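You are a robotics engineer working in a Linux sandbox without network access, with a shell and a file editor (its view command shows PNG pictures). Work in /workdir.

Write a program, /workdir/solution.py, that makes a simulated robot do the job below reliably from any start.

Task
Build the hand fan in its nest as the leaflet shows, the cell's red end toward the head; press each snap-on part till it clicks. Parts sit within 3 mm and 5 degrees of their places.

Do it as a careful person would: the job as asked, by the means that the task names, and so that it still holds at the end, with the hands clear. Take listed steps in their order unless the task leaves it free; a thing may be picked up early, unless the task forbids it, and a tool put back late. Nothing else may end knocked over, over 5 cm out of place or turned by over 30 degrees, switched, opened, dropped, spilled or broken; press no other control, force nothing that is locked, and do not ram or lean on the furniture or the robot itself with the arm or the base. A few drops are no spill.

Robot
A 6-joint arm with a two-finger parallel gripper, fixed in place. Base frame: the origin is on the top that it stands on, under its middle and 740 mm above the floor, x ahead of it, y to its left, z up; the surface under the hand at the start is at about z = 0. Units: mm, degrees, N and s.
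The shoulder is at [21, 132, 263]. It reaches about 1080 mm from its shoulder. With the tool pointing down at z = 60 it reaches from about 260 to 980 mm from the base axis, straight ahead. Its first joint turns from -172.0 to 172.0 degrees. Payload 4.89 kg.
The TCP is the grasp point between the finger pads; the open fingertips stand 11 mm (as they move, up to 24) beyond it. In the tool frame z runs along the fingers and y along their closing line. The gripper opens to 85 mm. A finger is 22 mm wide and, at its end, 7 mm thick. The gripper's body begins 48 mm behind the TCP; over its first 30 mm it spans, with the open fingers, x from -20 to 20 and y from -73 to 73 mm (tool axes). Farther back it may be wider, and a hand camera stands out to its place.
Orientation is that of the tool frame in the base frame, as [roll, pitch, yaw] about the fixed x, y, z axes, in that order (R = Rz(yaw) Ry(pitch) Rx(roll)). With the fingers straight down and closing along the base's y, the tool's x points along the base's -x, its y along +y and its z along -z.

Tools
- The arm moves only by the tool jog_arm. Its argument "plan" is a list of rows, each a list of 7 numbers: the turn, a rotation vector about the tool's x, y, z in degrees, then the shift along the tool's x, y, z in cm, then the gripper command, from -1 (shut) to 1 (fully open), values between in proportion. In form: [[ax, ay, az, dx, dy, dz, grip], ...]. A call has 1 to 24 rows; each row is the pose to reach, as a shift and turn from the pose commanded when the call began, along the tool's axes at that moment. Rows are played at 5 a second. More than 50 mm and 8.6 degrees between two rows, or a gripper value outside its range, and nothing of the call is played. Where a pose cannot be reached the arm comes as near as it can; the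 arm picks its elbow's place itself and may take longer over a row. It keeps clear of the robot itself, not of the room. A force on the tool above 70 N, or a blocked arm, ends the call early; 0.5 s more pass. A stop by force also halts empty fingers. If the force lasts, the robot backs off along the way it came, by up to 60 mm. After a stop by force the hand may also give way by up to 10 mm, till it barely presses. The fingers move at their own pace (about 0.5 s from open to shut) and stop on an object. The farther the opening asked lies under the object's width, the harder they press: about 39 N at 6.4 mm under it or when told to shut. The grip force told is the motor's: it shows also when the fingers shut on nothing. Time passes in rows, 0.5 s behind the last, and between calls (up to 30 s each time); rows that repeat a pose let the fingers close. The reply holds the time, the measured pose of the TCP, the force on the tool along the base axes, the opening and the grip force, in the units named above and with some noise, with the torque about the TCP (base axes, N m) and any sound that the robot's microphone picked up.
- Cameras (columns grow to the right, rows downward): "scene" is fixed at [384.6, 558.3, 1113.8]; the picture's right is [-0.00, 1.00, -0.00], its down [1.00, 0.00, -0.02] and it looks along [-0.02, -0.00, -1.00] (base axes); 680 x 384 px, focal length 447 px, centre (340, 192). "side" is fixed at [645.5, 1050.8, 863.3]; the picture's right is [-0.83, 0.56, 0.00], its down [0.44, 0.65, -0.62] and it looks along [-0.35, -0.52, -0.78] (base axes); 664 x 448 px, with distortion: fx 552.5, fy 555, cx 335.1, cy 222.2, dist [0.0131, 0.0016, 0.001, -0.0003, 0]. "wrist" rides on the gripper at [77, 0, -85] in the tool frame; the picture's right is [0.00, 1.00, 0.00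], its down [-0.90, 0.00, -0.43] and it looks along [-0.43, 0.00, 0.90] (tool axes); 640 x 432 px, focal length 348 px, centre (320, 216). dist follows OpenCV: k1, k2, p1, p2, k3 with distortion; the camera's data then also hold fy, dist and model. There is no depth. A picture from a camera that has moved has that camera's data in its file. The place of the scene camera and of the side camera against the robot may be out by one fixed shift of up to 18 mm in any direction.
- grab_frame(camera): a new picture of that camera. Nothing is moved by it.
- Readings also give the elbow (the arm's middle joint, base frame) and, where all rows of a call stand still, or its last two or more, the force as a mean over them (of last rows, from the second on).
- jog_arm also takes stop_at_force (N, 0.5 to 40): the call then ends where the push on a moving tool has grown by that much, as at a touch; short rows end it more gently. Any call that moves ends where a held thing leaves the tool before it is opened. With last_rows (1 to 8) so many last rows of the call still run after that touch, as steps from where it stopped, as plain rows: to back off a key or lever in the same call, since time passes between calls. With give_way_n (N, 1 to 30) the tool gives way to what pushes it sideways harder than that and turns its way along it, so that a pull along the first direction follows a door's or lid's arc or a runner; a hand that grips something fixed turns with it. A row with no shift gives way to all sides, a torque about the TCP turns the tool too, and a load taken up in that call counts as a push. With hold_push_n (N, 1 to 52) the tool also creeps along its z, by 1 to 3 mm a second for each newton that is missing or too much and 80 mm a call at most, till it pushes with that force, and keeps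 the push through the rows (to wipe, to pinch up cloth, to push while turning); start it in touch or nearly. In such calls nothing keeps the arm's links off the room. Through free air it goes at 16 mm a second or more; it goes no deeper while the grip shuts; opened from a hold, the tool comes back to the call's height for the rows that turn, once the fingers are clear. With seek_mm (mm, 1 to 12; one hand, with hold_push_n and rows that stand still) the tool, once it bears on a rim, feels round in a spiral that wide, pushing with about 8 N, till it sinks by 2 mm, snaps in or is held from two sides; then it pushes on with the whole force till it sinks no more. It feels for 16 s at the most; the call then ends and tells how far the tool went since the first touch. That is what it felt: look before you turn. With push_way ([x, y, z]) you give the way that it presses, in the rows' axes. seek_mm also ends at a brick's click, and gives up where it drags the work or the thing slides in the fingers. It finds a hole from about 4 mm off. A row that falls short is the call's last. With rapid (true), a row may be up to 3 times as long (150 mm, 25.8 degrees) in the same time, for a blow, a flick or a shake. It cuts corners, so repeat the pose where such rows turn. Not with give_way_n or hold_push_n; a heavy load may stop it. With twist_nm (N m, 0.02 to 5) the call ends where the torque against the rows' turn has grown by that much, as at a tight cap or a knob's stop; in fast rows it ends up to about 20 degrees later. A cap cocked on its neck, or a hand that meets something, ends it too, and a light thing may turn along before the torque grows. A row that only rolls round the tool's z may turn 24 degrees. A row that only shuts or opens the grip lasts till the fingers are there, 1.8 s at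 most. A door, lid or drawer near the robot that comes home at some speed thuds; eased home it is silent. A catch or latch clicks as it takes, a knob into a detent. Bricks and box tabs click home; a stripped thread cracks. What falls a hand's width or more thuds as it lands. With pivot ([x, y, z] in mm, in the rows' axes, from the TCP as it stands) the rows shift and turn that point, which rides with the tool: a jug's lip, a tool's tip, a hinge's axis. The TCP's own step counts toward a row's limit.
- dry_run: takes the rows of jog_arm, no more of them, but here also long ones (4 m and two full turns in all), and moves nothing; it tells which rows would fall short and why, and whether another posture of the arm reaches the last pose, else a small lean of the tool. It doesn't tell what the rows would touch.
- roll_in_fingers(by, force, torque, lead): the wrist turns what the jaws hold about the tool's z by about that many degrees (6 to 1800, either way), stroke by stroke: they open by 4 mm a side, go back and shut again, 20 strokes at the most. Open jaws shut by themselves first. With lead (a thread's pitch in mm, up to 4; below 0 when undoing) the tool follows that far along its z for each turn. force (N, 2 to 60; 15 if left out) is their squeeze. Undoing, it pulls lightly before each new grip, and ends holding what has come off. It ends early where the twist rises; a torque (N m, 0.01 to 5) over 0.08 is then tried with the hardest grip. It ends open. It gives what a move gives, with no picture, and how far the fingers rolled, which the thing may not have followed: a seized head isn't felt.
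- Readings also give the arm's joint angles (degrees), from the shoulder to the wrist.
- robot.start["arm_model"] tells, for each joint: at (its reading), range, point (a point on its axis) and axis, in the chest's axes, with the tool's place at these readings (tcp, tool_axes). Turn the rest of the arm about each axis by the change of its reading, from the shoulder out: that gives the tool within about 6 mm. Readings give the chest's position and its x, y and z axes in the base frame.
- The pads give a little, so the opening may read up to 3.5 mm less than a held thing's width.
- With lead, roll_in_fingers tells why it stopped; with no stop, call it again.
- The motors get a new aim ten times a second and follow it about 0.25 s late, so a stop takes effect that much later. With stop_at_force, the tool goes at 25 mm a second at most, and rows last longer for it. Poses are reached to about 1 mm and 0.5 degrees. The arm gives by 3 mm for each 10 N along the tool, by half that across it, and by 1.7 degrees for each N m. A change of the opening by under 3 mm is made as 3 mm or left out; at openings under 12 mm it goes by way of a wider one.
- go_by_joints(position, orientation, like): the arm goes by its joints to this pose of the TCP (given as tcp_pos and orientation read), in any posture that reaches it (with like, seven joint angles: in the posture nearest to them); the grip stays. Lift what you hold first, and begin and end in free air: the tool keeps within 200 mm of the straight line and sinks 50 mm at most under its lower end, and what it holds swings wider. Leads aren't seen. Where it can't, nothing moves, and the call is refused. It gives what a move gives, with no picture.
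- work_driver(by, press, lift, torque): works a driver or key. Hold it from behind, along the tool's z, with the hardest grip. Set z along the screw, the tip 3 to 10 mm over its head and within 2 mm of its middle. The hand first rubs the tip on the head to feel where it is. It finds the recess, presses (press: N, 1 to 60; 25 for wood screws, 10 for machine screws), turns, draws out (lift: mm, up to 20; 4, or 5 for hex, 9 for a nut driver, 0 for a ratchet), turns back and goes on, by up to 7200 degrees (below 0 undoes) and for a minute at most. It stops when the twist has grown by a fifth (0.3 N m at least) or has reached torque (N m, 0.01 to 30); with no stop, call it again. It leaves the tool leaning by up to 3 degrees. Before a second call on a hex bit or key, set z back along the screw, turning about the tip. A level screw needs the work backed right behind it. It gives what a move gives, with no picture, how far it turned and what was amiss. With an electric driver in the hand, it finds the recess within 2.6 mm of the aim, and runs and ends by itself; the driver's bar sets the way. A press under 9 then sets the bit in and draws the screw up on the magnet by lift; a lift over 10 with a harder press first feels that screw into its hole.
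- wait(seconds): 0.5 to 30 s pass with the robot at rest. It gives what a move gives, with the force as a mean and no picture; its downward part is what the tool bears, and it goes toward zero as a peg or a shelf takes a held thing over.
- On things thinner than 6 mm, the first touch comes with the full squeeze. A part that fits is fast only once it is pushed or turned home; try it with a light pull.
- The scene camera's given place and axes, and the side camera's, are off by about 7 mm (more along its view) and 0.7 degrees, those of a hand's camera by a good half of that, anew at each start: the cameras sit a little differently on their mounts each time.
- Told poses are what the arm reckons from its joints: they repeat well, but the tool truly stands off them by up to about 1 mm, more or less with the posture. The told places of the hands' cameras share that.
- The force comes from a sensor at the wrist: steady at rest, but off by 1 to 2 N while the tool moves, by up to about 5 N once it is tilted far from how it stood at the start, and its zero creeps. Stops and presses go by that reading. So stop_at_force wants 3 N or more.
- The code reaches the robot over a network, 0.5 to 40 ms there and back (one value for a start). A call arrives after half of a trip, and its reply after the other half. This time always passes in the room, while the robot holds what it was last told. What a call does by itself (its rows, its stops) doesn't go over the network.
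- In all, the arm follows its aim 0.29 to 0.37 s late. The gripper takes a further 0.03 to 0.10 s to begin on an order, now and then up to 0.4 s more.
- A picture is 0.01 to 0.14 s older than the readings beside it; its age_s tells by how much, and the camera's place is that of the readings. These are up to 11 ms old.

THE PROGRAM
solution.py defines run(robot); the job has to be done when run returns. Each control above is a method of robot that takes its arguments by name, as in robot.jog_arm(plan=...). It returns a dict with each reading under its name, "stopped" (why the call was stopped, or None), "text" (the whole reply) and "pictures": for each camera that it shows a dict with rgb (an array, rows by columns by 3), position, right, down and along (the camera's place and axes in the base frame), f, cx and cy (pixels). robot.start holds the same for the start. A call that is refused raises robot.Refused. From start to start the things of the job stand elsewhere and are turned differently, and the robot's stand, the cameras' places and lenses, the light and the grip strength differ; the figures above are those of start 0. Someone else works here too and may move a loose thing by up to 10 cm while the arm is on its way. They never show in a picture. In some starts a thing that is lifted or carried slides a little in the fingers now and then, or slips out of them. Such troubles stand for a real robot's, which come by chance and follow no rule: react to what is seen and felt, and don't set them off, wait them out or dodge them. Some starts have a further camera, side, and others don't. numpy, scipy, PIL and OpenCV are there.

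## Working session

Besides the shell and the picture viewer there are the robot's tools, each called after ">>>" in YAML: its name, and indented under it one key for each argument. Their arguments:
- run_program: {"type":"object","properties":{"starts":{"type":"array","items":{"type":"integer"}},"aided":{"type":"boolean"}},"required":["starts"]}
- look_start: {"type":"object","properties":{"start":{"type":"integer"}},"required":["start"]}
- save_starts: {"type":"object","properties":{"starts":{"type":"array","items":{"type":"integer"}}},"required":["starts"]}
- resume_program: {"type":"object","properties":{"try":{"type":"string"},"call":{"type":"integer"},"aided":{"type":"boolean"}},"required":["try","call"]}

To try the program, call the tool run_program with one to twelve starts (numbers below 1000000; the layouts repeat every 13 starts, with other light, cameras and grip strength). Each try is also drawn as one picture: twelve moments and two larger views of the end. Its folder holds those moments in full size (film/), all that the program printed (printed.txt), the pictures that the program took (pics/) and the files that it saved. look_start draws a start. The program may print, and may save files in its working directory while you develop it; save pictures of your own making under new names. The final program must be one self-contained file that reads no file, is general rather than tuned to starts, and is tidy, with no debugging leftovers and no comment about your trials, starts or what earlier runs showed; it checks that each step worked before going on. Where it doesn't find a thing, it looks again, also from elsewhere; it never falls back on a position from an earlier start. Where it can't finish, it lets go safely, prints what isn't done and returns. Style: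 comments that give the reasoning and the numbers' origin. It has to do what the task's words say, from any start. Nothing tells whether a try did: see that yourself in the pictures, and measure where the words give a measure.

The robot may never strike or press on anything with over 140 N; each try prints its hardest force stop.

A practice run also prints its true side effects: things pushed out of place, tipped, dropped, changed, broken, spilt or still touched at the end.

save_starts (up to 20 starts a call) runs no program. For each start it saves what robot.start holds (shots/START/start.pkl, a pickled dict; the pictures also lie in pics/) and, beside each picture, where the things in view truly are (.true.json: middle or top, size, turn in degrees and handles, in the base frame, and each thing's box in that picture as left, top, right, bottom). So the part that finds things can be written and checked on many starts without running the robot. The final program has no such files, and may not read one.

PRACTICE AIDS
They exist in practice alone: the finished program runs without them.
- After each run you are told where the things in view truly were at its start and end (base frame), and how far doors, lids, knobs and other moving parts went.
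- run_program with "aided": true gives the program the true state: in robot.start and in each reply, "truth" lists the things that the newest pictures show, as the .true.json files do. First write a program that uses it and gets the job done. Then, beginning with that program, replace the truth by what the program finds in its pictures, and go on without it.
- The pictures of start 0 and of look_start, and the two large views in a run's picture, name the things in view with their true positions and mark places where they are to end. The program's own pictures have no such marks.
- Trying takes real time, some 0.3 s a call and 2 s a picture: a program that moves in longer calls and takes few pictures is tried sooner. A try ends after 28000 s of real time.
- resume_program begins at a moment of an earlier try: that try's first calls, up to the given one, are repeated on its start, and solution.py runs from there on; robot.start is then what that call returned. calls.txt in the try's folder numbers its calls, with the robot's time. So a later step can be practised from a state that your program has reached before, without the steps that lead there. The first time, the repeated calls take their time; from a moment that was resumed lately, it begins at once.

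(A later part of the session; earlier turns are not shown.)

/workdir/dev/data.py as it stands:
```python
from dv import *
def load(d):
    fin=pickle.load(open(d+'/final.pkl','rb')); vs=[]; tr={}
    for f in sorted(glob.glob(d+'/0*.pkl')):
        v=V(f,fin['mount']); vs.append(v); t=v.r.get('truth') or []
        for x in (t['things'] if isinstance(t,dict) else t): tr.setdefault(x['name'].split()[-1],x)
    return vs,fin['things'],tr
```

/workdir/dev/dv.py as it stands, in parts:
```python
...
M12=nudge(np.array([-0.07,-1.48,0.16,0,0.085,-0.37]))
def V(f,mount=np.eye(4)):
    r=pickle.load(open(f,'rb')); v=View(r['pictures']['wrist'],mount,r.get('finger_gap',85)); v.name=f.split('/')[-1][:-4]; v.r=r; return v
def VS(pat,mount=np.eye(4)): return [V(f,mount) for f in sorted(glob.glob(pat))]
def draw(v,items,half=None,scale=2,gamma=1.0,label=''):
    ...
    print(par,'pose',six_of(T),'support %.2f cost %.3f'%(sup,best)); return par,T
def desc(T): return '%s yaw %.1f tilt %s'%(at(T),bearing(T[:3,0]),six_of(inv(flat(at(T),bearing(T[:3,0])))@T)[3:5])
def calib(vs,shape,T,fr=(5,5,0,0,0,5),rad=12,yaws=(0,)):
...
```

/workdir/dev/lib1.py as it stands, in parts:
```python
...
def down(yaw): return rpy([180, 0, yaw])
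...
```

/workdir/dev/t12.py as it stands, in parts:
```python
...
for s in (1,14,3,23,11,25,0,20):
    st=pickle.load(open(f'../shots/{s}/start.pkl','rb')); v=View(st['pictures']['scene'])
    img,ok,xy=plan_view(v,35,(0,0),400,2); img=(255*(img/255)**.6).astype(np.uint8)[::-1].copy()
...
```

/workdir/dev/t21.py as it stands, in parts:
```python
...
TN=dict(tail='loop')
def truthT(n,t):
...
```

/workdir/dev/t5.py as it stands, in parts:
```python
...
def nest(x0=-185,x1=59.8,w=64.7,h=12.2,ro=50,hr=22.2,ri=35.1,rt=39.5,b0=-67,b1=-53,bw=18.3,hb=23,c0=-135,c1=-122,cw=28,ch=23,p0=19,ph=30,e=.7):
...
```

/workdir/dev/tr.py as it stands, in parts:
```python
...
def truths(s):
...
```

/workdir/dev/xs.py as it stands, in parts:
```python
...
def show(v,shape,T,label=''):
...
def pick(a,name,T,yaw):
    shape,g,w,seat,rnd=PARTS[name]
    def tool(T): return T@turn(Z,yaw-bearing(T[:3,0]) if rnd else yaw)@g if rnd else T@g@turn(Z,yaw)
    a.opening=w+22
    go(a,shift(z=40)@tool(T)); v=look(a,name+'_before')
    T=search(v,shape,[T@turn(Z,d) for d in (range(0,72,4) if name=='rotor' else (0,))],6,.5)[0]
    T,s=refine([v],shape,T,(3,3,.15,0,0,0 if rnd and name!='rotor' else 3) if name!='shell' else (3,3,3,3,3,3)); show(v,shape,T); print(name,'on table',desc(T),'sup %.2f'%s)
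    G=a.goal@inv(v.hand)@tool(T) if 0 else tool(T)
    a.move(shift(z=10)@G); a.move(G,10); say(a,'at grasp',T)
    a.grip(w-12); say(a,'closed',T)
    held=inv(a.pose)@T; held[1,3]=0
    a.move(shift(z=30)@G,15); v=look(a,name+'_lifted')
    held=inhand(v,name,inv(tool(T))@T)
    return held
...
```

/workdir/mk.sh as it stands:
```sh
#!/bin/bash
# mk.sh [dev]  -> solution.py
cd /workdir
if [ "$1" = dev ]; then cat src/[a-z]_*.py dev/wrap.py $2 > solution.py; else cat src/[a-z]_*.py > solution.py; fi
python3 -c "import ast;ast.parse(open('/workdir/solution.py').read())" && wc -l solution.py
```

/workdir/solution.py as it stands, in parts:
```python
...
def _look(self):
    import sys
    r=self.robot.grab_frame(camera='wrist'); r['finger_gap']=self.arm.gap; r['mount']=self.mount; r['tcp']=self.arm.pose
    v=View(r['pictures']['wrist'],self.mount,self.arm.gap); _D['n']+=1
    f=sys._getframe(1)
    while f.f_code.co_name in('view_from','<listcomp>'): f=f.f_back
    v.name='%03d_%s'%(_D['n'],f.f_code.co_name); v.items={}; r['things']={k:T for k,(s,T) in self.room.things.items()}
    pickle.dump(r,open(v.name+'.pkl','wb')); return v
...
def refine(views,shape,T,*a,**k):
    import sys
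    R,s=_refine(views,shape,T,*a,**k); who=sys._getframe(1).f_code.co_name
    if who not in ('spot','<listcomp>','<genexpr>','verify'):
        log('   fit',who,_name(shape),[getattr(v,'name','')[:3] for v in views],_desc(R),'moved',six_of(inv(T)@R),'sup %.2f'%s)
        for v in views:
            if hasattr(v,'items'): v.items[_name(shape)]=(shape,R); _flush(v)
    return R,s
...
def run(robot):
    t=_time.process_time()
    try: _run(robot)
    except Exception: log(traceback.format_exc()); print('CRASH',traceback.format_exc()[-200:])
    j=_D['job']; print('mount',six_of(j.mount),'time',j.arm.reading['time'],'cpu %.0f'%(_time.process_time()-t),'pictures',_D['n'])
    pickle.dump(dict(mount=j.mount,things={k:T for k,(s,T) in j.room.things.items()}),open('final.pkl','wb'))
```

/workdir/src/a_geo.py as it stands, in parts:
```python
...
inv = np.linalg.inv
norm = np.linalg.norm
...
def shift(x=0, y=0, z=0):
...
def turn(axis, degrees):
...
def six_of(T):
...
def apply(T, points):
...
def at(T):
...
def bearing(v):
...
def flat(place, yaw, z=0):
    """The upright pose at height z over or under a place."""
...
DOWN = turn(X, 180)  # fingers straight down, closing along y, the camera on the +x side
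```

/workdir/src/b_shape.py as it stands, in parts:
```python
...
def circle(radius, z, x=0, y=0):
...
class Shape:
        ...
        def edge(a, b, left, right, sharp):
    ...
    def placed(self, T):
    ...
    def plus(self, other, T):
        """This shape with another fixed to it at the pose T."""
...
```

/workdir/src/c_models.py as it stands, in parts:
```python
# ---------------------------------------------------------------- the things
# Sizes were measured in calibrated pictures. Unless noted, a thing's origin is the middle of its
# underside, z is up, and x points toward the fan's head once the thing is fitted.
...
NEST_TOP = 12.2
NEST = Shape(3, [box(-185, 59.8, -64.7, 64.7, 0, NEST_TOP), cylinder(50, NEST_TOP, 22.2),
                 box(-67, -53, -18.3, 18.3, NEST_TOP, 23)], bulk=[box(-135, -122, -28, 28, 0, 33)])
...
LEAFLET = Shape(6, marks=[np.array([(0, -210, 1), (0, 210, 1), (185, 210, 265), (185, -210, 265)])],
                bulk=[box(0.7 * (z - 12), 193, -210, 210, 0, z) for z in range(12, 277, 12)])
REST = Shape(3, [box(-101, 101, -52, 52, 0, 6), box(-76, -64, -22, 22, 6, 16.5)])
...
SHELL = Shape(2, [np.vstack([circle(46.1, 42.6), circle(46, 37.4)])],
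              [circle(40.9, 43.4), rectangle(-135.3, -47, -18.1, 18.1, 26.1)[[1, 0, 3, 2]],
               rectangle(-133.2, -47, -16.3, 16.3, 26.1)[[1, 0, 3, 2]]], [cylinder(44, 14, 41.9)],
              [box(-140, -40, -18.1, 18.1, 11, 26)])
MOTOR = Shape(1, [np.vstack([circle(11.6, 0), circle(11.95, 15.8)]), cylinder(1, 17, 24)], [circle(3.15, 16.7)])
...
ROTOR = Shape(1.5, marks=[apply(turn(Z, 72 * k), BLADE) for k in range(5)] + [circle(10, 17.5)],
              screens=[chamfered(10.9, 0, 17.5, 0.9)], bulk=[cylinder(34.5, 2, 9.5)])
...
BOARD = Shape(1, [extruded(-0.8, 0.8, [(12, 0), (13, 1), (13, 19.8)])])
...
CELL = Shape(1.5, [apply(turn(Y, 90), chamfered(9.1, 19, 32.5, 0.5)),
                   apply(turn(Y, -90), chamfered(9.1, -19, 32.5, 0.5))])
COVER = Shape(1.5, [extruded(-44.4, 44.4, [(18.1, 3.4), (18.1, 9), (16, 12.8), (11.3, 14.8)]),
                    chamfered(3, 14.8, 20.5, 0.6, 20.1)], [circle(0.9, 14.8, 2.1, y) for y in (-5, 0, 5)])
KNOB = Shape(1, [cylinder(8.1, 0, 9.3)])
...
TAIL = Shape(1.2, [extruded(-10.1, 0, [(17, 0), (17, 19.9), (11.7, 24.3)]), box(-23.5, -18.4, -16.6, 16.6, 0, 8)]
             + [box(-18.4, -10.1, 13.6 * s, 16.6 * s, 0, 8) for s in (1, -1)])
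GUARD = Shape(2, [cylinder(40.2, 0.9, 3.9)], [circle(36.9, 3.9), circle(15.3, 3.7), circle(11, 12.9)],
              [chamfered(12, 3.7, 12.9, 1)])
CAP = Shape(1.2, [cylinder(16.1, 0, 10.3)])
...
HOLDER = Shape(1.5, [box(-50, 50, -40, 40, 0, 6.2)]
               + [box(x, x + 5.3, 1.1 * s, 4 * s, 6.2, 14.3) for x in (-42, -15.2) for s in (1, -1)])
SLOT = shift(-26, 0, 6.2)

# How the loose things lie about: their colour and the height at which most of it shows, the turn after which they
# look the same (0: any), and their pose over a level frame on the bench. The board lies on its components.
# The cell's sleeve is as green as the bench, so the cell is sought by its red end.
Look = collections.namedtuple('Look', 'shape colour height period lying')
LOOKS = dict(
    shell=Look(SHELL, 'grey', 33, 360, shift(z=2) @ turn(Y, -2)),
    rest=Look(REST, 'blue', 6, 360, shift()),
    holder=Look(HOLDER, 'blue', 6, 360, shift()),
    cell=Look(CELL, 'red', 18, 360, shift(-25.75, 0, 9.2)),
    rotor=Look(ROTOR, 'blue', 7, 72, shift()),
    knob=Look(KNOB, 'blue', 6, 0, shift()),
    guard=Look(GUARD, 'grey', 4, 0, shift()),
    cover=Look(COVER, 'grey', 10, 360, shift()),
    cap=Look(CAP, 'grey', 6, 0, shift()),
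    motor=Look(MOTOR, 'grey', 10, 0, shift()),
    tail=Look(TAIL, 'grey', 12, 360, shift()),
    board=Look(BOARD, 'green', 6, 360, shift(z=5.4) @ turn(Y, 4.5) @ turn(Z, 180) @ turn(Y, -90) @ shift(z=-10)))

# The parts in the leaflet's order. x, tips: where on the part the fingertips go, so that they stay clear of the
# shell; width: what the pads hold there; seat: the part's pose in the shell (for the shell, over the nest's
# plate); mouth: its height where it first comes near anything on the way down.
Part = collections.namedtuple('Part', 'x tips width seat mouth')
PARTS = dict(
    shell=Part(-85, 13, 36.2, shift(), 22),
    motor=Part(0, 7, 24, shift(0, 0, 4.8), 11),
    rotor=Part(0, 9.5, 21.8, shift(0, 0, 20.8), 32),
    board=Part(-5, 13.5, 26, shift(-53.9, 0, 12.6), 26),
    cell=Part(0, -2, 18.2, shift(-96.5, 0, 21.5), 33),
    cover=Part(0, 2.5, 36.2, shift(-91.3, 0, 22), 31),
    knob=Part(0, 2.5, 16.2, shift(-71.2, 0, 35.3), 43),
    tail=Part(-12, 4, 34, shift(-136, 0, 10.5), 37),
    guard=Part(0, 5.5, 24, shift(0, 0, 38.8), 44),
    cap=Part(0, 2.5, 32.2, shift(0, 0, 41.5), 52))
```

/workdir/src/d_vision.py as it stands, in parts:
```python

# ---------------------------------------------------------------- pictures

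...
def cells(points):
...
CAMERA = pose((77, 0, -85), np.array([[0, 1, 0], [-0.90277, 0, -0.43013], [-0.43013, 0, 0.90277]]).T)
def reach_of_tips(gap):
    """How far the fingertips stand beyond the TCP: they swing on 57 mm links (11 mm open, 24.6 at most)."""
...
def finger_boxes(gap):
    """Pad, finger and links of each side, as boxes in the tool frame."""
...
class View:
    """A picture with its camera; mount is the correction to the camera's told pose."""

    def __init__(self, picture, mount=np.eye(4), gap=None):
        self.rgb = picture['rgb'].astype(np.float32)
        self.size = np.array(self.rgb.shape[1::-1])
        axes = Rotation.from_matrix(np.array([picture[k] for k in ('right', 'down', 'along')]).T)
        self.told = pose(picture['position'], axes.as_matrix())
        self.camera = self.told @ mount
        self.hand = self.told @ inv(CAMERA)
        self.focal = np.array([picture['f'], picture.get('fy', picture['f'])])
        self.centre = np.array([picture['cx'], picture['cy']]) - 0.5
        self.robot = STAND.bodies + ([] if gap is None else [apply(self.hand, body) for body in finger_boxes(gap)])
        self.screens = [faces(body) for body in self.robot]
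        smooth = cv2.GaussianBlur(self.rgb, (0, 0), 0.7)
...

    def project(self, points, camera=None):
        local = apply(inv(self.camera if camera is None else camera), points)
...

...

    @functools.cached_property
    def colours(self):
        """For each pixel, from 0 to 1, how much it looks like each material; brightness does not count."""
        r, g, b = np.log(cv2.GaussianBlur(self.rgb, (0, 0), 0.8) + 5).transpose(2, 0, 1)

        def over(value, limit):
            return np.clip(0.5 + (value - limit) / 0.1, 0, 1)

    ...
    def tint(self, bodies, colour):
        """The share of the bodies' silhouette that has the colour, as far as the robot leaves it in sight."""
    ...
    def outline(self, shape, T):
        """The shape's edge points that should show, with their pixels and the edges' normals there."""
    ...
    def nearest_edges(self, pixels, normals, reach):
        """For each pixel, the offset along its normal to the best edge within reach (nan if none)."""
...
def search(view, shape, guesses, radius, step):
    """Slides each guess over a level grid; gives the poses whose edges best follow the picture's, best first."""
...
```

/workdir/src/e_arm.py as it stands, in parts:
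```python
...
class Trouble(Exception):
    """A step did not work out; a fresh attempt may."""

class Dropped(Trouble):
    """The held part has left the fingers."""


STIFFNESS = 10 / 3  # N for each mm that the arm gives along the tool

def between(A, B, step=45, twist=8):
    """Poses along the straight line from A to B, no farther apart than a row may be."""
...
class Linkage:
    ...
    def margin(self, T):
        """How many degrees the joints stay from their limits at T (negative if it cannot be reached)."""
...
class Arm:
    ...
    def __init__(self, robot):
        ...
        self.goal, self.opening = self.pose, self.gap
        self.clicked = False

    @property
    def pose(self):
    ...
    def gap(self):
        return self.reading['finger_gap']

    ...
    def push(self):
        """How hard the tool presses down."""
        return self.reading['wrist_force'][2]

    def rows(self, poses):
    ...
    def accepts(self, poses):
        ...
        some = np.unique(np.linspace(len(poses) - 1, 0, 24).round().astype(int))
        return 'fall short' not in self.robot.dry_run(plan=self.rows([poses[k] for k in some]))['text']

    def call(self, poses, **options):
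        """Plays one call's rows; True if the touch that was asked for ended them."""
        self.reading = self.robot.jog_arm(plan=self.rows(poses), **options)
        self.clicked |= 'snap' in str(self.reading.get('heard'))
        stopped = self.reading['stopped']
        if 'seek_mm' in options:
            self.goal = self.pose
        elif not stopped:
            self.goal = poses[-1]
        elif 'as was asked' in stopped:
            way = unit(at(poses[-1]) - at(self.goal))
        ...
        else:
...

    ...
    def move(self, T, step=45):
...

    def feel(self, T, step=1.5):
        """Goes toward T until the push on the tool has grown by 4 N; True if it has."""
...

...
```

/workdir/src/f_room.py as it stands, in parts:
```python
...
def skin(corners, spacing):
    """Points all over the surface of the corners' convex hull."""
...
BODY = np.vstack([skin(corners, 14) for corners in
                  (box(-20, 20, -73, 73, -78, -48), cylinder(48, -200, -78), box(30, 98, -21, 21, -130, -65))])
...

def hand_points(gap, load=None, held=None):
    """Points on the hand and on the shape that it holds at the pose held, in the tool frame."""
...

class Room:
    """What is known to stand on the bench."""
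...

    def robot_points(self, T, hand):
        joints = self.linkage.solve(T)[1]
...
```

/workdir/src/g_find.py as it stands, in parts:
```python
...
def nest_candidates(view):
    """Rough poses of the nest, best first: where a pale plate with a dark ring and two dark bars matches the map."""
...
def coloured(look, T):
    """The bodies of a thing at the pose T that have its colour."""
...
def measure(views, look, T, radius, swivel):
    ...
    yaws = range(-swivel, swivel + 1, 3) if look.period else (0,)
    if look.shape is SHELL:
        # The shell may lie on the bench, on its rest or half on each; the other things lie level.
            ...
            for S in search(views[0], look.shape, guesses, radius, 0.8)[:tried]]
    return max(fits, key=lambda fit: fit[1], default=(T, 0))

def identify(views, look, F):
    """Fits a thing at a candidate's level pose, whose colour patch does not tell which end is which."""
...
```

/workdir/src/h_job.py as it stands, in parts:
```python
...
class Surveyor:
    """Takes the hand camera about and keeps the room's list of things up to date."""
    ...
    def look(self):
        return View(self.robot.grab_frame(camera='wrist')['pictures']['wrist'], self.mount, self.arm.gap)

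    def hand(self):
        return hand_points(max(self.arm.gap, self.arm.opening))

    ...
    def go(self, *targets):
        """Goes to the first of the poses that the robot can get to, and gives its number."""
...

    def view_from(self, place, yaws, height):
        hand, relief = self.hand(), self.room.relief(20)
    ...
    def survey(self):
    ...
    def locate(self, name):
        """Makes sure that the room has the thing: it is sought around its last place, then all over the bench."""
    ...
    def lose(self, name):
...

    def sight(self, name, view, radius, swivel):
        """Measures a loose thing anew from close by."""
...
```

```bash
cd /workdir && python3 - <<'E'
s=open('src/c_models.py').read()
s=s[:s.index("# How the loose things lie about")]+'''# How the loose things lie about: their colour and the height at which most of it shows, the turn after which they
# look the same (0: any), their pose over a level frame, and how far they may be off it in height, roll and pitch.
Look = collections.namedtuple('Look', 'shape colour height period lying play', defaults=(shift(), (0.15, 0, 0)))
LOOKS = dict(
    # The shell may lie on the bench, on its rest or half on each.
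    shell=Look(SHELL, 'grey', 33, 360, shift(z=2) @ turn(Y, -2), (3, 3, 4)),
    rest=Look(REST, 'blue', 6, 360),
    holder=Look(HOLDER, 'blue', 6, 360),
    # The cell's sleeve is as green as the bench, so the cell is sought by its red end.
    cell=Look(CELL, 'red', 18, 360, shift(-25.75, 0, 9.2)),
    rotor=Look(ROTOR, 'blue', 7, 72),
    knob=Look(KNOB, 'blue', 6, 0),
    guard=Look(GUARD, 'grey', 4, 0),
    cover=Look(COVER, 'grey', 10, 360),
    cap=Look(CAP, 'grey', 6, 0),
    motor=Look(MOTOR, 'grey', 10, 0),
    tail=Look(TAIL, 'grey', 12, 360),
    # The board lies on its components, its top edge toward +x.
    board=Look(BOARD, 'green', 6, 360, shift(z=5.4) @ turn(Y, 4.5) @ turn(Z, 180) @ turn(Y, -90) @ shift(z=-10)))
STANDING_BOARD = Look(BOARD, 'green', 16, 360, shift(), (0.15, 0, 4.5))

# The parts in the leaflet's order. x, tips: where on the part the fingertips go, so that they stay clear of the
# shell; width: what the pads hold there; top: the height of the face to press on; seat: the part's pose in the
# shell (the shell's in the nest); mouth: its height there where it first comes near anything on the way down.
Part = collections.namedtuple('Part', 'x tips width top seat mouth')
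PARTS = dict(
    shell=Part(-85, 13, 36.2, None, shift(0, 0, NEST_TOP), 24),
    motor=Part(0, 7, 24, 16, shift(0, 0, 4.8), 11),
    rotor=Part(0, 9.5, 21.8, 17.5, shift(0, 0, 20.8), 32),
    board=Part(-5, 13.5, 26, None, shift(-53.9, 0, 12.6), 26),
    cell=Part(0, -2, 18.2, 9.1, shift(-96.5, 0, 21.5), 33),
    cover=Part(0, 2.5, 36.2, 14.8, shift(-91.3, 0, 22), 31),
    knob=Part(0, 2.5, 16.2, 9.3, shift(-71.2, 0, 35.3), 43),
    tail=Part(-12, 4, 34, 24.3, shift(-136, 0, 10.5), 37),
    guard=Part(0, 5.5, 24, 12.9, shift(0, 0, 38.8), 44),
    cap=Part(0, 2.5, 32.2, 10.3, shift(0, 0, 41.5), 52))
'''
open('src/c_models.py','w').write(s)

s=open('src/g_find.py').read()
a=s.index("    if look.shape is SHELL:"); b=s.index("    return max(fits, key=lambda fit: fit[1], default=(T, 0))")
s=s[:a]+'''    heights, _, pitches = ((-play, 0, play) if play > 1 else (0,) for play in look.play)
    guesses = [F @ turn(Z, yaw) @ shift(z=z) @ turn(Y, pitch) @ look.lying
               for yaw in yaws for z in heights for pitch in pitches]
    freedom = (4, 4, *look.play, 4 * bool(look.period))
    fits = [refine(views, look.shape, S, freedom, (4, 3, 2, 1.5), S @ inv(look.lying))
            for S in search(views[0], look.shape, guesses, radius, 0.8)[:len(heights) + len(pitches) - 1]]
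'''+s[b:]
open('src/g_find.py','w').write(s)

s=open('src/d_vision.py').read()
s=s.replace('''    """A picture with its camera; mount is the correction to the camera's told pose."""

    def __init__(self, picture, mount=np.eye(4), gap=None):''','''    """A picture with its camera; for the hand camera, also the correction to its told pose, the TCP and the gap."""

    def __init__(self, picture, mount=np.eye(4), tcp=None, gap=None):''')
s=s.replace('''        self.camera = self.told @ mount
''','''        if tcp is not None:
            # The told places of the camera and of the TCP disagree by up to 1 mm; moves go by the TCP's.
            self.told[:3, 3] += tcp - at(self.told @ inv(CAMERA))
        self.camera = self.told @ mount
''')
s=s.replace('''    def project(self, points''','''    def hide(self, shape, T):
        """From now on, edges behind the shape at the pose T are not expected to show."""
        self.screens += [planes @ inv(T) for planes in shape.solids]

    def project(self, points''')
open('src/d_vision.py','w').write(s)

s=open('src/e_arm.py').read()
s=s.replace('''class Dropped(Trouble):
    """The held part has left the fingers."""


''','')
s=s.replace('''        self.clicked = False

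''','''        self.clicked, self.tare = False, 0

''',1)
s=s.replace('''        """How hard the tool presses down."""
        return self.reading['wrist_force'][2]''','''        """How hard the tool presses down, against the reading when it last began to feel its way."""
        return self.reading['wrist_force'][2] - self.tare''')
s=s.replace('''        self.reading = self.robot.jog_arm(plan=self.rows(poses), **options)
''','''        try:
            self.reading = self.robot.jog_arm(plan=self.rows(poses), **options)
        except self.robot.Refused as refusal:
            raise Trouble(str(refusal)) from refusal
''')
a=s.index("    def feel(self")
s=s[:a]+'''    def settle(self, T):
        """Goes to T and takes out what is left of the sideways error; the arm ignores steps under 0.8 mm."""
        self.move(shift(z=2) @ T, 10)
        for _ in range(3):
            miss = (at(T) - at(self.pose)) * (1, 1, 0)
            if norm(miss) < 0.25:
                break
            self.call([pose(miss - 0.8 * Z) @ self.goal])

    def feel(self, depth, step=1.5):
        """Goes down to the height depth, or until the push on the tool has grown by 4 N."""
        self.tare += self.push
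        poses = between(self.goal, shift(z=depth - self.pose[2, 3]) @ self.goal, step)
        for first in range(0, len(poses), 24):
            if self.call(poses[first:first + 24], stop_at_force=4):
                break

    def ease(self):
        """Takes the push off, so that nothing springs when the fingers open."""
        if self.push > 3:
            self.call([shift(z=self.push / STIFFNESS - 0.5) @ self.goal])

    def rise(self, height):
        self.move(shift(z=height) @ self.goal, 15)

    def grip(self, opening):
        self.opening = max(0, opening)
        self.call([self.goal])
'''
open('src/e_arm.py','w').write(s)

s=open('src/f_room.py').read()
a=s.index("def hand_points"); b=s.index("class Room")
s=s[:a]+'''@functools.cache
def hand_points(gap):
    """Points on the hand, in the tool frame."""
    return np.vstack([BODY] + [np.vstack([corners, skin(corners, 8)]) for corners in finger_boxes(gap)])


'''+s[b:]
s=s.replace('''    def robot_points(self, T, hand):''','''    def free_places(self, near, radius):
        """Places on the bench that are clear within the radius and easy to reach, the nearest first."""
        places = apply(self['nest'], list(itertools.product(range(-380, 1, 30), range(-480, 481, 30), [0])))
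        column, row = cells(places).T
        reach = norm((places - self.linkage.origin)[:, :2], axis=1)
        places = places[(self.relief(radius)[row, column] == 0) & (reach > 400) & (reach < 780)]
        return places[np.argsort(norm(places - near, axis=1))]

    def robot_points(self, T, hand):''')
open('src/f_room.py','w').write(s)

s=open('src/h_job.py').read()
s=s.replace("""        return View(self.robot.grab_frame(camera='wrist')['pictures']['wrist'], self.mount, self.arm.gap)""","""        picture = self.robot.grab_frame(camera='wrist')['pictures']['wrist']
        return View(picture, self.mount, at(self.arm.pose), self.arm.gap)""")
s=s.replace("return hand_points(max(self.arm.gap, self.arm.opening))","return hand_points(round(max(self.arm.gap, self.arm.opening)))")
a=s.index("    def sight(")
s=s[:a]+'''    def stands(self, name):
        """Whether this is the board, standing on its edge."""
        return name == 'board' and name in self.room.things and self.room[name][2, 2] > 0.7

    def sight(self, name, view, radius, swivel):
        """Measures a loose thing anew from close by."""
        look = STANDING_BOARD if self.stands(name) else LOOKS[name]
        T, support = measure([view], look, self.room[name], radius, swivel)
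        if support < 0.4 or view.tint(coloured(look, T), look.colour) < 0.3:
            self.lose(name)
            raise Trouble(f'the {name} is no longer where it was seen')
        self.room.things[name] = look.shape, T
        return T
'''
open('src/h_job.py','w').write(s)
E
cat > src/i_hand.py <<'E'


# ---------------------------------------------------------------- picking up and setting down

Grip = collections.namedtuple('Grip', 'tool width')  # the tool's pose in the part's frame, and what the pads hold
PLAY = 14  # the fingers come down 7 mm from each side of a part


def grip_at(x, tips, width, yaw, lean=0, lying=shift()):
    """Fingers at the place x of a part, their ends at the height tips, leaning toward the camera's side."""
    # The more the 22 mm wide fingers lean, the nearer to their lower corner the place has to be for them to cover it.
    corner = np.clip(lean / 3.5, -11, 11)
    tips += (11 - abs(corner)) * abs(np.sin(np.radians(lean)))
    tool = shift(x, 0, tips) @ turn(Z, yaw) @ turn(Y, lean) @ shift(-corner, 0, reach_of_tips(width)) @ DOWN
    return Grip(inv(lying) @ tool, width)


def upright_grips(name):
    """The grips with which a part can be fitted, best first: the camera sees most when it looks toward the head."""
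    x, tips, width = PARTS[name][:3]
    if name == 'shell':
        return [grip_at(x + along, tips + up, width, yaw) for yaw in (0, 180) for up in (0, 4) for along in (0, 15, -20)]
    return [grip_at(x, tips, width, yaw) for yaw in ((180, 0) if LOOKS[name].period == 360 else range(0, 360, 15))]


def carrying_grips(name):
    """The grips that will do for moving a part on the bench, the most upright first."""
    x, tips, width = PARTS[name][:3]
    ways, lying = [(x, tips, width, yaw) for yaw in (0, 180)], shift()
    if name == 'board':
        ways, lying = [(0, 1.2, (26, 20)[k % 2], 90 * k) for k in range(4)], LOOKS[name].lying
    elif name == 'tail':
        ways += [(-11.75, 2, 23.5, yaw) for yaw in (90, -90)]
    elif LOOKS[name].period < 360:
        ways = [(x, tips, width, yaw) for yaw in range(0, 360, 30)]
    return [grip_at(*way, lean, lying) for lean in sorted(range(-55, 56, 5), key=abs) for way in ways]


class Handler(Surveyor):
    def __init__(self, robot):
        super().__init__(robot)
        self.load = None  # the name of the part in the fingers,
        self.held = None  # its pose in the tool frame,
        self.width = None  # and its width between the pads

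    def hand(self):
        load = LOOKS[self.load].shape.placed(self.held) if self.load else []
        return np.vstack([super().hand(), *(skin(body, 10) for body in load)])

    def holding(self):
        """Empty fingers come to the opening asked; a part stops them 10 mm short of it, less what the pads give."""
        return self.arm.gap > self.arm.opening + 3

    def roomy(self, grips, T, reliefs):
        """Those of the grips for which the robot has room at a part's pose T; those with most room come first."""
        ranks = []
        for grip in grips:
            G, hand = T @ grip.tool, hand_points(round(grip.width + PLAY))
            ease = self.arm.linkage.margin(G)
            room = sum(self.room.fits(G, hand, relief, 40) for relief in reliefs) if ease > 1 else 0
            ranks.append(room and room + (ease > 12))
        return [grips[k] for k in np.argsort(np.negative(ranks), kind='stable') if ranks[k]]

    def reliefs(self, name):
        """Reliefs with an ample and with a tight margin, without the part and the holder that offers it."""
        without = [name] + ['holder'] * (name == 'cell' or self.stands(name))
        return [self.room.relief(margin, without) for margin in (8, 2)]

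    def take(self, name, grips):
        """Picks a part up with the first of the grips that the robot can get to; False if there is none."""
        arm, period, T = self.arm, LOOKS[name].period, self.room[name]
        for tool, width in self.roomy(grips, T, self.reliefs(name))[:40]:
            arm.opening = width + PLAY
            if self.reach(shift(z=40) @ T @ tool, [T @ tool]):
                break
        else:
            return False
        G, T = T @ tool, self.sight(name, self.look(), 9, 36 if period < 360 else 12)
        if period < 360:
            tool = inv(T) @ pose(at(T) - at(G @ inv(tool))) @ G  # a round part may have any turn in the hand
        arm.move(shift(z=32) @ T @ tool)
        arm.feel((T @ tool)[2, 3], 4)
        if arm.pose[2, 3] > (T @ tool)[2, 3] + 2:
            self.lose(name)
            raise Trouble(f'the fingers met something over the {name}')
        # The part may have been moved while the hand came down.
        T = self.sight(name, self.look(), 4, 3)
        miss = six_of(inv(T @ tool) @ arm.pose)
        if norm(miss[:2]) > 3:
            raise Trouble(f'the {name} is not in the middle of the fingers')
        arm.grip(width - 10)
        self.lose(name)
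        if not self.holding() or abs(arm.gap - width + 1.5) > 5:
            raise Trouble(f'the fingers did not get hold of the {name}')
        # The pads centre the part between them, but leave it as it was along them.
        self.load, self.held, self.width = name, shift(-miss[0], 0, -miss[2]) @ inv(tool), width
        arm.rise(15)
        return True

    def in_hand(self, view):
        """Measures how the load sits in the fingers."""
        shape = LOOKS[self.load].shape
        # One picture hardly tells the distance of a small part, so that is taken from where the part was gripped.
        freedom = {SHELL: (3, 1, 2, 1, 3, 2), BOARD: (1.5, 0.5, 0.15, 0.3, 2, 1)}.get(shape, (1.5, 0.5, 0.15, 0.3, 0.5, 1))
        T, support = refine([view], shape, view.hand @ self.held, freedom, (5, 3, 2, 1.5), view.hand @ shift(z=20))
        if not self.holding() or support < 0.35:
            raise Trouble(f'the {self.load} has slipped in the fingers')
        self.held = inv(view.hand) @ T
        view.hide(shape, T)

    def let_go(self):
        """Opens just enough to free the load, and leaves upward."""
        self.arm.ease()
        self.load = None
        self.arm.grip(self.width + 7)
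        self.arm.rise(35)

    def put_aside(self, suits=lambda T: True):
        """Sets the load down on a free place of the bench, in a pose that suits."""
        name, look, arm = self.load, LOOKS[self.load], self.arm
        hand, relief = hand_points(round(self.width + 7)), self.room.relief(8)
        radius = norm(apply(look.lying, look.shape.corners)[:, :2], axis=1).max()
        now = arm.goal @ self.held @ inv(look.lying)
        for place in self.room.free_places(at(now), radius + 35)[:60:3]:
            # Turned along with the arm at first, for then the hand leans the same way to the base as now.
            swing = bearing(place - arm.linkage.origin) - bearing(at(now) - arm.linkage.origin)
            for yaw in sorted(range(-150, 181, 30), key=abs):
                T = flat(place, bearing(now[:3, 0]) + swing + yaw) @ look.lying
                W = T @ inv(self.held)
                if (arm.linkage.margin(W) > 5 and self.room.fits(W, hand, relief, 40) and suits(T)
                        and self.reach(shift(z=28) @ W, [W])):
                    arm.feel(W[2, 3] - 6, 2)
                    if arm.pose[2, 3] < W[2, 3] + 8:
                        self.let_go()
                        self.room.things[name] = look.shape, T
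                        return
                    arm.rise(20)
                    break
        raise Trouble(f'there is no room to set the {name} down')

    def take_suited(self, name, grips):
        """Picks a part up with one of the grips, having first moved it if it lies too near, too far or hemmed in."""
        if not grips:
            raise Trouble(f'there is no room to fit the {name}')
        if self.take(name, grips):
            return
        reliefs = self.reliefs(name)[:1]
        if not self.stands(name) and self.take(name, carrying_grips(name)):
            self.put_aside(lambda T: self.roomy(grips, T, reliefs))
            if self.take(name, grips):
                return
        raise Trouble(f'the hand cannot get at the {name}')
E
cat > src/j_build.py <<'E'


# ---------------------------------------------------------------- building the fan

HARDEST = 55  # N; snap fits take up to 45 N, and the robot stops itself at 70 N
CATCH = 14  # N; enough to slide a part down a chamfer, and harmless on a rim


class Builder(Handler):
    def placings(self, base, seats, held, width):
        """Those of a part's seats in the base at which the robot has room when it holds the part so."""
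        hand, relief = hand_points(round(width + 7)), self.room.relief(2, [base, 'nest', 'board'])
        tools = [self.room[base] @ seat @ inv(held) for seat in seats]
        return [seat for seat, W in zip(seats, tools)
                if self.arm.linkage.margin(W) > 3 and self.room.fits(W, hand, relief, 40)]

    def seats(self, name, held):
        """A part's poses in its base; a round part is turned so that the camera is over the handle if it can be."""
        if LOOKS[name].period == 360:
            return [PARTS[name].seat]
        return [PARTS[name].seat @ turn(Z, yaw - bearing(held[0, :3])) for yaw in (180, 160, 200, 135, 225, 90, 270, 0)]

    def refit(self, base, view):
        """Measures the nest, the holder or the fan, which has some play in the nest."""
        if base == 'holder':
            if 'cell' in self.room.things:
                view.hide(*self.room.things['cell'])
            return self.sight(base, view, 5, 3)
        shape, T = self.room.things[base]
        freedom = (1.5, 1.5, 0.7, 0.5, 0.5, 1) if base == 'fan' else (1.5, 1.5, 0.5, 0, 0, 0.5)
        T, support = refine([view], shape, T, freedom, (5, 3, 2, 1.5))
        if support < 0.4:
            raise Trouble(f'the {base} is not where it should be')
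        self.room.things[base] = shape, T
        return T

    def aim(self, base, seats, height):
        """Brings the load this high over a seat. Gives the tool pose that would seat it, from one picture of both."""
        seats = self.placings(base, seats, self.held, self.width)
        seat = seats[self.go(*(shift(z=height) @ self.room[base] @ seat @ inv(self.held) for seat in seats))]
        view = self.look()
        self.in_hand(view)
        return self.refit(base, view) @ seat @ inv(self.held)

    def left(self, W):
        """How far the tool still is over W."""
        return self.arm.pose[2, 3] - W[2, 3]

    def press(self, W, limit, slack=2.5):
        """Pushes on toward W, 5 N harder at a time, till a click. The limit holds only within the slack of W."""
        arm = self.arm
        for _ in range(40):
            if arm.clicked or self.left(W) < -2.5 or arm.push > (limit if self.left(W) < slack else CATCH):
                break
            arm.call([shift(z=-1.5) @ arm.goal])
        arm.ease()

    def stand_board(self):
        """The board lies flat but goes in upright, so it is taken at a slant and stood in the holder's slot."""
        self.locate('holder')
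        H = self.room['holder']
        yaws = bearing(at(H) - self.arm.linkage.origin) + np.array([180, 135, 225, 90, 270, 0])
        H, support = identify([self.view_from(at(H), yaws, 200)], LOOKS['holder'], H)
        if support < 0.4:
            self.lose('holder')
            raise Trouble('the holder is no longer where it was seen')
        self.room.things['holder'] = HOLDER, H
        # The fingers' corners go near the top edge, so that they stay over the slot's posts.
        seats, lying = [SLOT @ turn(Z, side) for side in (90, -90)], LOOKS['board'].lying
        grips = [grip_at(8, 1, 26, 0, lean, lying) for lean in (40, 45, 50)]
        self.take_suited('board', [grip for grip in grips if self.placings('holder', seats, inv(grip.tool), 26)])
        W = self.aim('holder', seats, 16)
        self.arm.settle(shift(z=10.5) @ W)
        self.arm.feel(W[2, 3] - 3)
        if self.left(W) > 2.5:
            raise Trouble('the board missed the slot of the holder')
        self.let_go()
        self.room.things['board'] = BOARD, W @ self.held

    def pick(self, name):
        base = 'nest' if name == 'shell' else 'fan'
        self.locate(name)
        if name == 'board' and not self.stands(name):
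            self.stand_board()
        self.take_suited(name, [grip for grip in upright_grips(name)
                                if self.placings(base, self.seats(name, inv(grip.tool)), inv(grip.tool), grip.width)])

    def insert(self, name):
        """Lowers the load onto its seat and, if the fingers can follow it there, presses it home."""
        arm, part = self.arm, PARTS[name]
        stroke = part.mouth - part.seat[2, 3]
        W = self.aim('nest' if name == 'shell' else 'fan', self.seats(name, self.held), stroke + 8)
        if name == 'tail':
            # It has to pass the cover's end, 1.5 mm off, before it comes in over the tab.
            arm.settle(shift(z=stroke + 2) @ pose(-1.5 * self.room['fan'][:3, 0]) @ W)
            arm.feel(W[2, 3] + 19)
            stroke = 15
        arm.settle(shift(z=stroke + 2) @ W)
        arm.feel(W[2, 3] - 3)
        if name in ('shell', 'cell'):
            # The shell only lies in the nest. The fingers meet the shell's walls with the cell 6 mm over its seat.
            seated = self.left(W) < (2.5 if name == 'shell' else 8.5)
        else:
            limit = 40 if name == 'board' else HARDEST  # the board only slides down its guides
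            self.press(W, limit)
            if self.left(W) > 2.5 and not arm.clicked:
                arm.call([arm.goal] * 10, hold_push_n=CATCH, seek_mm=3)
                self.press(W, limit)
            seated = arm.clicked or self.left(W) < 2.5
        if not seated:
            raise Trouble(f'the {name} does not go in')
        self.let_go()

    def push_home(self, name):
        """Presses a part that lies on its seat home with the fingertips; on the motor they straddle the shaft."""
        arm, part = self.arm, PARTS[name]
        arm.opening = 8 if name == 'motor' else 0
        tools = [self.room['fan'] @ part.seat @ grip_at(part.x, part.top, arm.opening, yaw).tool for yaw in (180, 0)]
        W = tools[self.go(*(shift(z=15) @ W for W in tools))]
        arm.feel(W[2, 3] - 3)
        self.press(W, HARDEST, 6)
        arm.rise(35)

    def inspect(self, name):
        """Looks whether a part is on its seat, and counts it as a piece of the fan from then on."""
        view, shape, seat = self.look(), LOOKS[name].shape, PARTS[name].seat
        if name == 'shell':
            T, support = refine([view], SHELL, self.refit('nest', view) @ seat, (3, 3, 2, 2, 2, 3), (5, 3, 2, 1.5))
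            self.room.things['fan'] = SHELL, T
        else:
            fan = self.room.things['fan'][0].plus(shape, seat)
            T, support = refine([view], shape, self.refit('fan', view) @ seat, (2, 2, 0.2, 0, 0, 2), (5, 3, 2, 1.5))
            self.room.things['fan'] = fan, self.room['fan']
        self.loose.remove(name)

    def recover(self):
        """Gets the hand free and empty after a step has failed."""
        arm = self.arm
        arm.ease()
        if self.load and not self.holding():
            self.lost[self.load], self.load = at(arm.pose) * (1, 1, 0), None
        if not self.load:
            arm.grip(max(arm.opening, arm.gap + 4))
        arm.rise(30)
        if self.load:
            self.put_aside()

    def install(self, name):
        self.arm.clicked = False
        for _ in range(8):
            try:
                self.pick(name)
                self.insert(name)
                if PARTS[name].top and not self.arm.clicked:
                    self.push_home(name)
                self.inspect(name)
                return
            except Trouble as trouble:
                print(f'{name}: {trouble}')
                with contextlib.suppress(Trouble):
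                    self.recover()
        raise Trouble(f'the {name} could not be fitted')


def run(robot):
    builder, to_do = Builder(robot), list(PARTS)
    try:
        builder.survey()
        while to_do:
            builder.install(to_do[0])
            to_do.pop(0)
        print('The fan is built.')
    except Trouble as trouble:
        print(f'Stopped: {trouble}. Not fitted: {", ".join(to_do)}.')
    with contextlib.suppress(Trouble):
        builder.arm.rise(60)
E
cat > dev/wrap.py <<'E'

# ================= dev wrapper
import pickle,time as _time,traceback,sys
np.set_printoptions(suppress=True,precision=2,linewidth=200)
import builtins
_LOG=open('log.txt','w')
def log(*a): builtins.print(*a,file=_LOG,flush=True)
def print(*a): builtins.print(*a); log('>>>',*a)
_D=dict(n=0,job=None,calls=0,truth={},W=None)
def _desc(T): return '%s yaw %.1f tilt %s'%(at(T),bearing(T[:3,0]),six_of(inv(flat(at(T),bearing(T[:3,0])))@T)[3:5])
def _flush(v):
    im=cv2.resize(v.rgb.astype(np.uint8),None,fx=2,fy=2,interpolation=cv2.INTER_CUBIC)
    for s,P in list(v.items.values())[-14:]:
        _,u,n=v.outline(s,P)
        if len(u):
            for p,d in zip(u,v.nearest_edges(u,n,1.5)):
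                cv2.circle(im,tuple(np.round(((p+.5)*2-.5)*8).astype(int)),8,(255,0,255) if abs(d)<1 else (255,200,0),-1,cv2.LINE_AA,3)
    cv2.imwrite(v.name+'.jpg',im[:,:,::-1],[1,85])
def _tr(r):
    t=r.get('truth') or []
    return {x['name'].split()[-1].replace('loop','tail'):x for x in (t['things'] if isinstance(t,dict) else t)}
class _Robot:
    def __init__(s,r): s.r=r; s.start=r.start; s.Refused=r.Refused
    def __getattr__(s,k):
        def f(**kw):
            _D['calls']+=1; r=getattr(s.r,k)(**kw)
            if k=='grab_frame': _D['last']=r
            if k=='dry_run' and 'fall short' in r['text']: log('   dry',r['text'][:150].replace('\n',' '))
            if k=='jog_arm' and (r['stopped'] and 'as was asked' not in r['stopped'] or r.get('heard')): log('   #%d'%_D['calls'],'STOP',r['stopped'],'HEARD',r.get('heard'),'F',r['wrist_force'],'gap',r['finger_gap'],'tcp',r['tcp_pos'])
            return r
        return f
_look0=Surveyor.look
def _look(self):
    v=_look0(self); r=dict(_D['last']); r['finger_gap']=self.arm.gap; r['mount']=self.mount; r['tcp']=self.arm.pose; _D['n']+=1
    f=sys._getframe(1)
    while f.f_code.co_name in('view_from','<listcomp>'): f=f.f_back
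    v.name='%03d_%s_%s'%(_D['n'],f.f_code.co_name,_D.get('part','')); v.items={}; r['things']={k:T for k,(s,T) in self.room.things.items()}
    r['load'],r['held'],r['call']=getattr(self,'load',None),getattr(self,'held',None),_D['calls']
    pickle.dump(r,open(v.name+'.pkl','wb')); t=_tr(r); _D['truth'].update(t)
    if r['load'] in t:
        x=t[r['load']]; log('   truth in hand',apply(inv(v.hand),x['centre']),'yaw %.0f'%((x['yaw']-bearing(v.hand[:3,0]))%360),'tilt',x.get('tilt'))
    return v
Surveyor.look=_look
_refine=refine
def _name(shape):
    return next((k for k,v in globals().items() if v is shape and k.isupper()),'FAN')
def _note(who,views,shape,T,R,s,extra=''):
    log('   fit',who,_name(shape),[getattr(v,'name','')[:3] for v in views],_desc(R),'moved',six_of(inv(T)@R),'sup %.2f'%s,extra)
    for v in views:
        if hasattr(v,'items'): v.items[_name(shape)]=(shape,R); _flush(v)
def refine(views,shape,T,*a,**k):
    R,s=_refine(views,shape,T,*a,**k); who=sys._getframe(1).f_code.co_name
    if who not in ('<listcomp>','<genexpr>','measure') and not (who=='calibrate' and len(views)==1): _note(who,views,shape,T,R,s)
    return R,s
_measure=measure
def measure(views,look,T,*a):
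    R,s=_measure(views,look,T,*a); who=sys._getframe(1).f_code.co_name
    if who=='sight': _note(who,views,look.shape,T,R,s,'tint %.2f'%views[0].tint(coloured(look,R),look.colour))
    return R,s
def _trace(cls,name,before=None,after=None):
    f=getattr(cls,name)
    def g(self,*a,**k):
        if before: before(self,*a)
        r=f(self,*a,**k)
        if after: after(self,r,*a)
        return r
    setattr(cls,name,g)
def _inst(self,n):
    _D['part']=n; log('==',n,'call',_D['calls'],'t',self.arm.reading['time'])
    pickle.dump(dict(mount=self.mount,things={k:T for k,(s,T) in self.room.things.items()},loose=self.loose,call=_D['calls']),open(f'state_{n}.pk','wb'))
_trace(Builder,'install',_inst)
_trace(Builder,'__init__',None,lambda s,r,*a:_D.update(job=s))
_trace(Builder,'aim',None,lambda s,W,*a:_D.update(W=W))
_trace(Builder,'push_home',lambda s,n:log('  push_home'))
_trace(Builder,'press',lambda s,W,*a:log('  press from',apply(inv(W),at(s.arm.pose)),'F %.1f'%s.arm.push))
_trace(Arm,'ease',lambda s:s.push>3 and log('  ease at',_D['W'] is not None and apply(inv(_D['W']),at(s.pose)),'F %.1f'%s.push,'clicked',s.clicked,'gap',s.gap))
_trace(Handler,'take',None,lambda s,r,n,g:log('  take',n,r,r and 'lean %.0f'%np.degrees(np.arccos(min(1,-s.arm.goal[2,2]))),'gap',s.arm.gap,'call',_D['calls']))
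_trace(Handler,'put_aside',None,lambda s,r,*a:log('  put aside',at(s.arm.goal)))
_trace(Surveyor,'find',None,lambda s,r,n,v:(not r or len(v)<5) and log('  find',n,r,r and _desc(s.room[n])))
_run=run
def run(robot):
    t=_time.process_time()
    try: _run(_Robot(robot))
    except Exception: log(traceback.format_exc()); print('CRASH',traceback.format_exc()[-200:])
    j=_D['job']; log('mount',six_of(j.mount),'time',j.arm.reading['time'],'cpu %.0f'%(_time.process_time()-t),'pictures',_D['n'],'calls',_D['calls'])
    pickle.dump(dict(mount=j.mount,things={k:T for k,(s,T) in j.room.things.items()}),open('final.pkl','wb'))
E
sed -i "s/v=View(r\['pictures'\]\['wrist'\],mount,r.get('finger_gap',85))/v=View(r['pictures']['wrist'],r['mount'] if mount is None else mount,at(r['tcp']) if 'tcp' in r else None,r.get('finger_gap',85))/; s/def V(f,mount=np.eye(4))/def V(f,mount=None)/; s/def VS(pat,mount=np.eye(4))/def VS(pat,mount=None)/" dev/dv.py
./mk.sh dev
cat > dev/plan.py <<'E'
# offline feasibility of grips over the layouts
from t21 import *
from tr import truths
import types
for s in range(13):
    t={}
    for k in (s,s+13,s+26):
        for n,x in truths(k).items(): t.setdefault(n,x)
    st=pickle.load(open(f'../shots/{s}/start.pkl','rb'))
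    b=Builder(types.SimpleNamespace(start=st)); R=b.room
    N=nest_candidates(View(st['pictures']['scene']))[0]; R.things['nest']=NEST,N
    for n,look in LOOKS.items():
        x=t.get(TN.get(n,n))
        if x: R.things[n]=look.shape,shift(z=6.2*(n=='cell'))@truthT(n,x)@look.lying
    C=R['cell']; R.things['holder']=HOLDER,flat(at(C),bearing(C[:3,0])-90)@shift(-22.7)
    R.things['leaflet']=LEAFLET,N@shift(95,0)
    out=[]
    for n in PARTS:
        if n not in R.things: out.append(n+'?'); continue
        base='nest' if n=='shell' else 'fan'
        if n=='board':
            seats=[SLOT@turn(Z,d) for d in (90,-90)]
            g=[x for x in [grip_at(8,1,26,0,l,LOOKS[n].lying) for l in (40,45,50)] if b.placings('holder',seats,inv(x.tool),26)]
            out.append('slot%s'%[len(b.placings('holder',seats,inv(x.tool),26)) for x in g])
        else: g=[x for x in upright_grips(n) if b.placings(base,b.seats(n,inv(x.tool)),inv(x.tool),x.width)]
        r=b.roomy(g,R[n],b.reliefs(n))
        if not r:
            c=b.roomy(carrying_grips(n),R[n],b.reliefs(n))
            out.append(f"{n}:carry {len(c)} "+(str([round(np.degrees(np.arccos(min(1,-(R[n]@x.tool)[2,2])))) for x in c[:3]]) if c else 'NONE'))
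        elif LOOKS[n].period==360 and r[0] is not g[0]: out.append(f'{n}:alt{[x is r[0] for x in g].index(True)}')
        elif LOOKS[n].period==360 and n not in('shell','board') and len(g)<2: out.append(f'{n}:oneseat')
        del R.things[n]
        if n=='shell': R.things['fan']=SHELL,N@shift(z=12.2)
    print(s,'; '.join(out),flush=True)
E
cd dev && time python3 plan.py
```

```text
1447 solution.pyTraceback (most recent call last):
  File "/workdir/dev/plan.py", line 26, in <module>
    r=b.roomy(g,R[n],b.reliefs(n))
                     ~~~~~~~~~^^^
  File "<string>", line 1099, in reliefs
TypeError: can't multiply sequence by non-int of type 'numpy.bool'

real	0m5.559s
user	0m5.265s
sys	0m0.429s
```

```bash
cd /workdir && sed -i "s/without = \[name\] + \['holder'\] \* (name == 'cell' or self.stands(name))/without = [name, 'holder'] if name == 'cell' or self.stands(name) else [name]/" src/i_hand.py && ./mk.sh dev && cd dev && time python3 plan.py
```

```text
1447 solution.py
0 slot[2, 2]; knob:carry 58 [15, 15, 15]; tail:carry 26 [30, 35, 40]
1 shell:alt1; motor:carry 132 [20, 20, 20]; rotor:carry 22 [55, 55, 55]; slot[1, 1, 2]; board:carry 56 [0, 0, 0]
2 rotor:carry 93 [25, 25, 25]; slot[2]; board:carry 72 [0, 0, 5]; tail:carry 11 [45, 50, 55]
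3 rotor:carry 73 [35, 35, 35]; slot[2]; board:carry 52 [0, 0, 0]; tail:carry 4 [45, 45, 50]
4 rotor:carry 110 [20, 25, 25]; slot[2]; board:carry 68 [0, 0, 0]
5 slot[2]; board:carry 49 [0, 0, 0]; cover:carry 20 [10, 10, 15]; tail:carry 22 [35, 40, 40]
6 slot[2]; board:carry 83 [0, 0, 0]; tail:carry 36 [25, 25, 25]; cap:carry 38 [30, 35, 35]
7 rotor:carry 47 [40, 45, 45]; slot[2]; board:carry 49 [0, 0, 0]; tail:carry 32 [25, 30, 35]
8 shell:alt6; motor:carry 87 [10, 10, 10]; slot[1]; board:carry 80 [0, 0, 0]
9 shell:alt3; rotor:carry 46 [20, 25, 25]; slot[2]; board:carry 70 [0, 0, 0]; tail:alt1
10 rotor:carry 15 [50, 50, 55]; slot[2]; board:carry 74 [0, 0, 5]; tail:carry 31 [30, 30, 35]
11 board?; cover:carry 16 [25, 30, 35]
12 rotor:carry 67 [35, 35, 35]; slot[2]; board:carry 51 [0, 0, 5]; knob:carry 86 [10, 10, 10]; tail:carry 8 [55, 45, 45]
real	1m11.555s
user	1m4.969s
sys	0m6.729s
```

```bash
cd /workdir && python3 - <<'E'
s=open('src/j_build.py').read()
s=s.replace("""        hand, relief = hand_points(round(width + 7)), self.room.relief(2, [base, 'nest', 'board'])
""","""        # The grips were chosen to clear the fixtures and what is in them, by less than a relief could tell.
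        hand, relief = hand_points(round(width + 7)), self.room.relief(2, [base, 'nest', 'board', 'cell'])
""").replace("for lean in (40, 45, 50)]","for lean in (40, 35)]")
open('src/j_build.py','w').write(s)
E
sed -i 's/for l in (40,45,50)/for l in (40,35)/' dev/plan.py; ./mk.sh dev
```

```text
1448 solution.py
```

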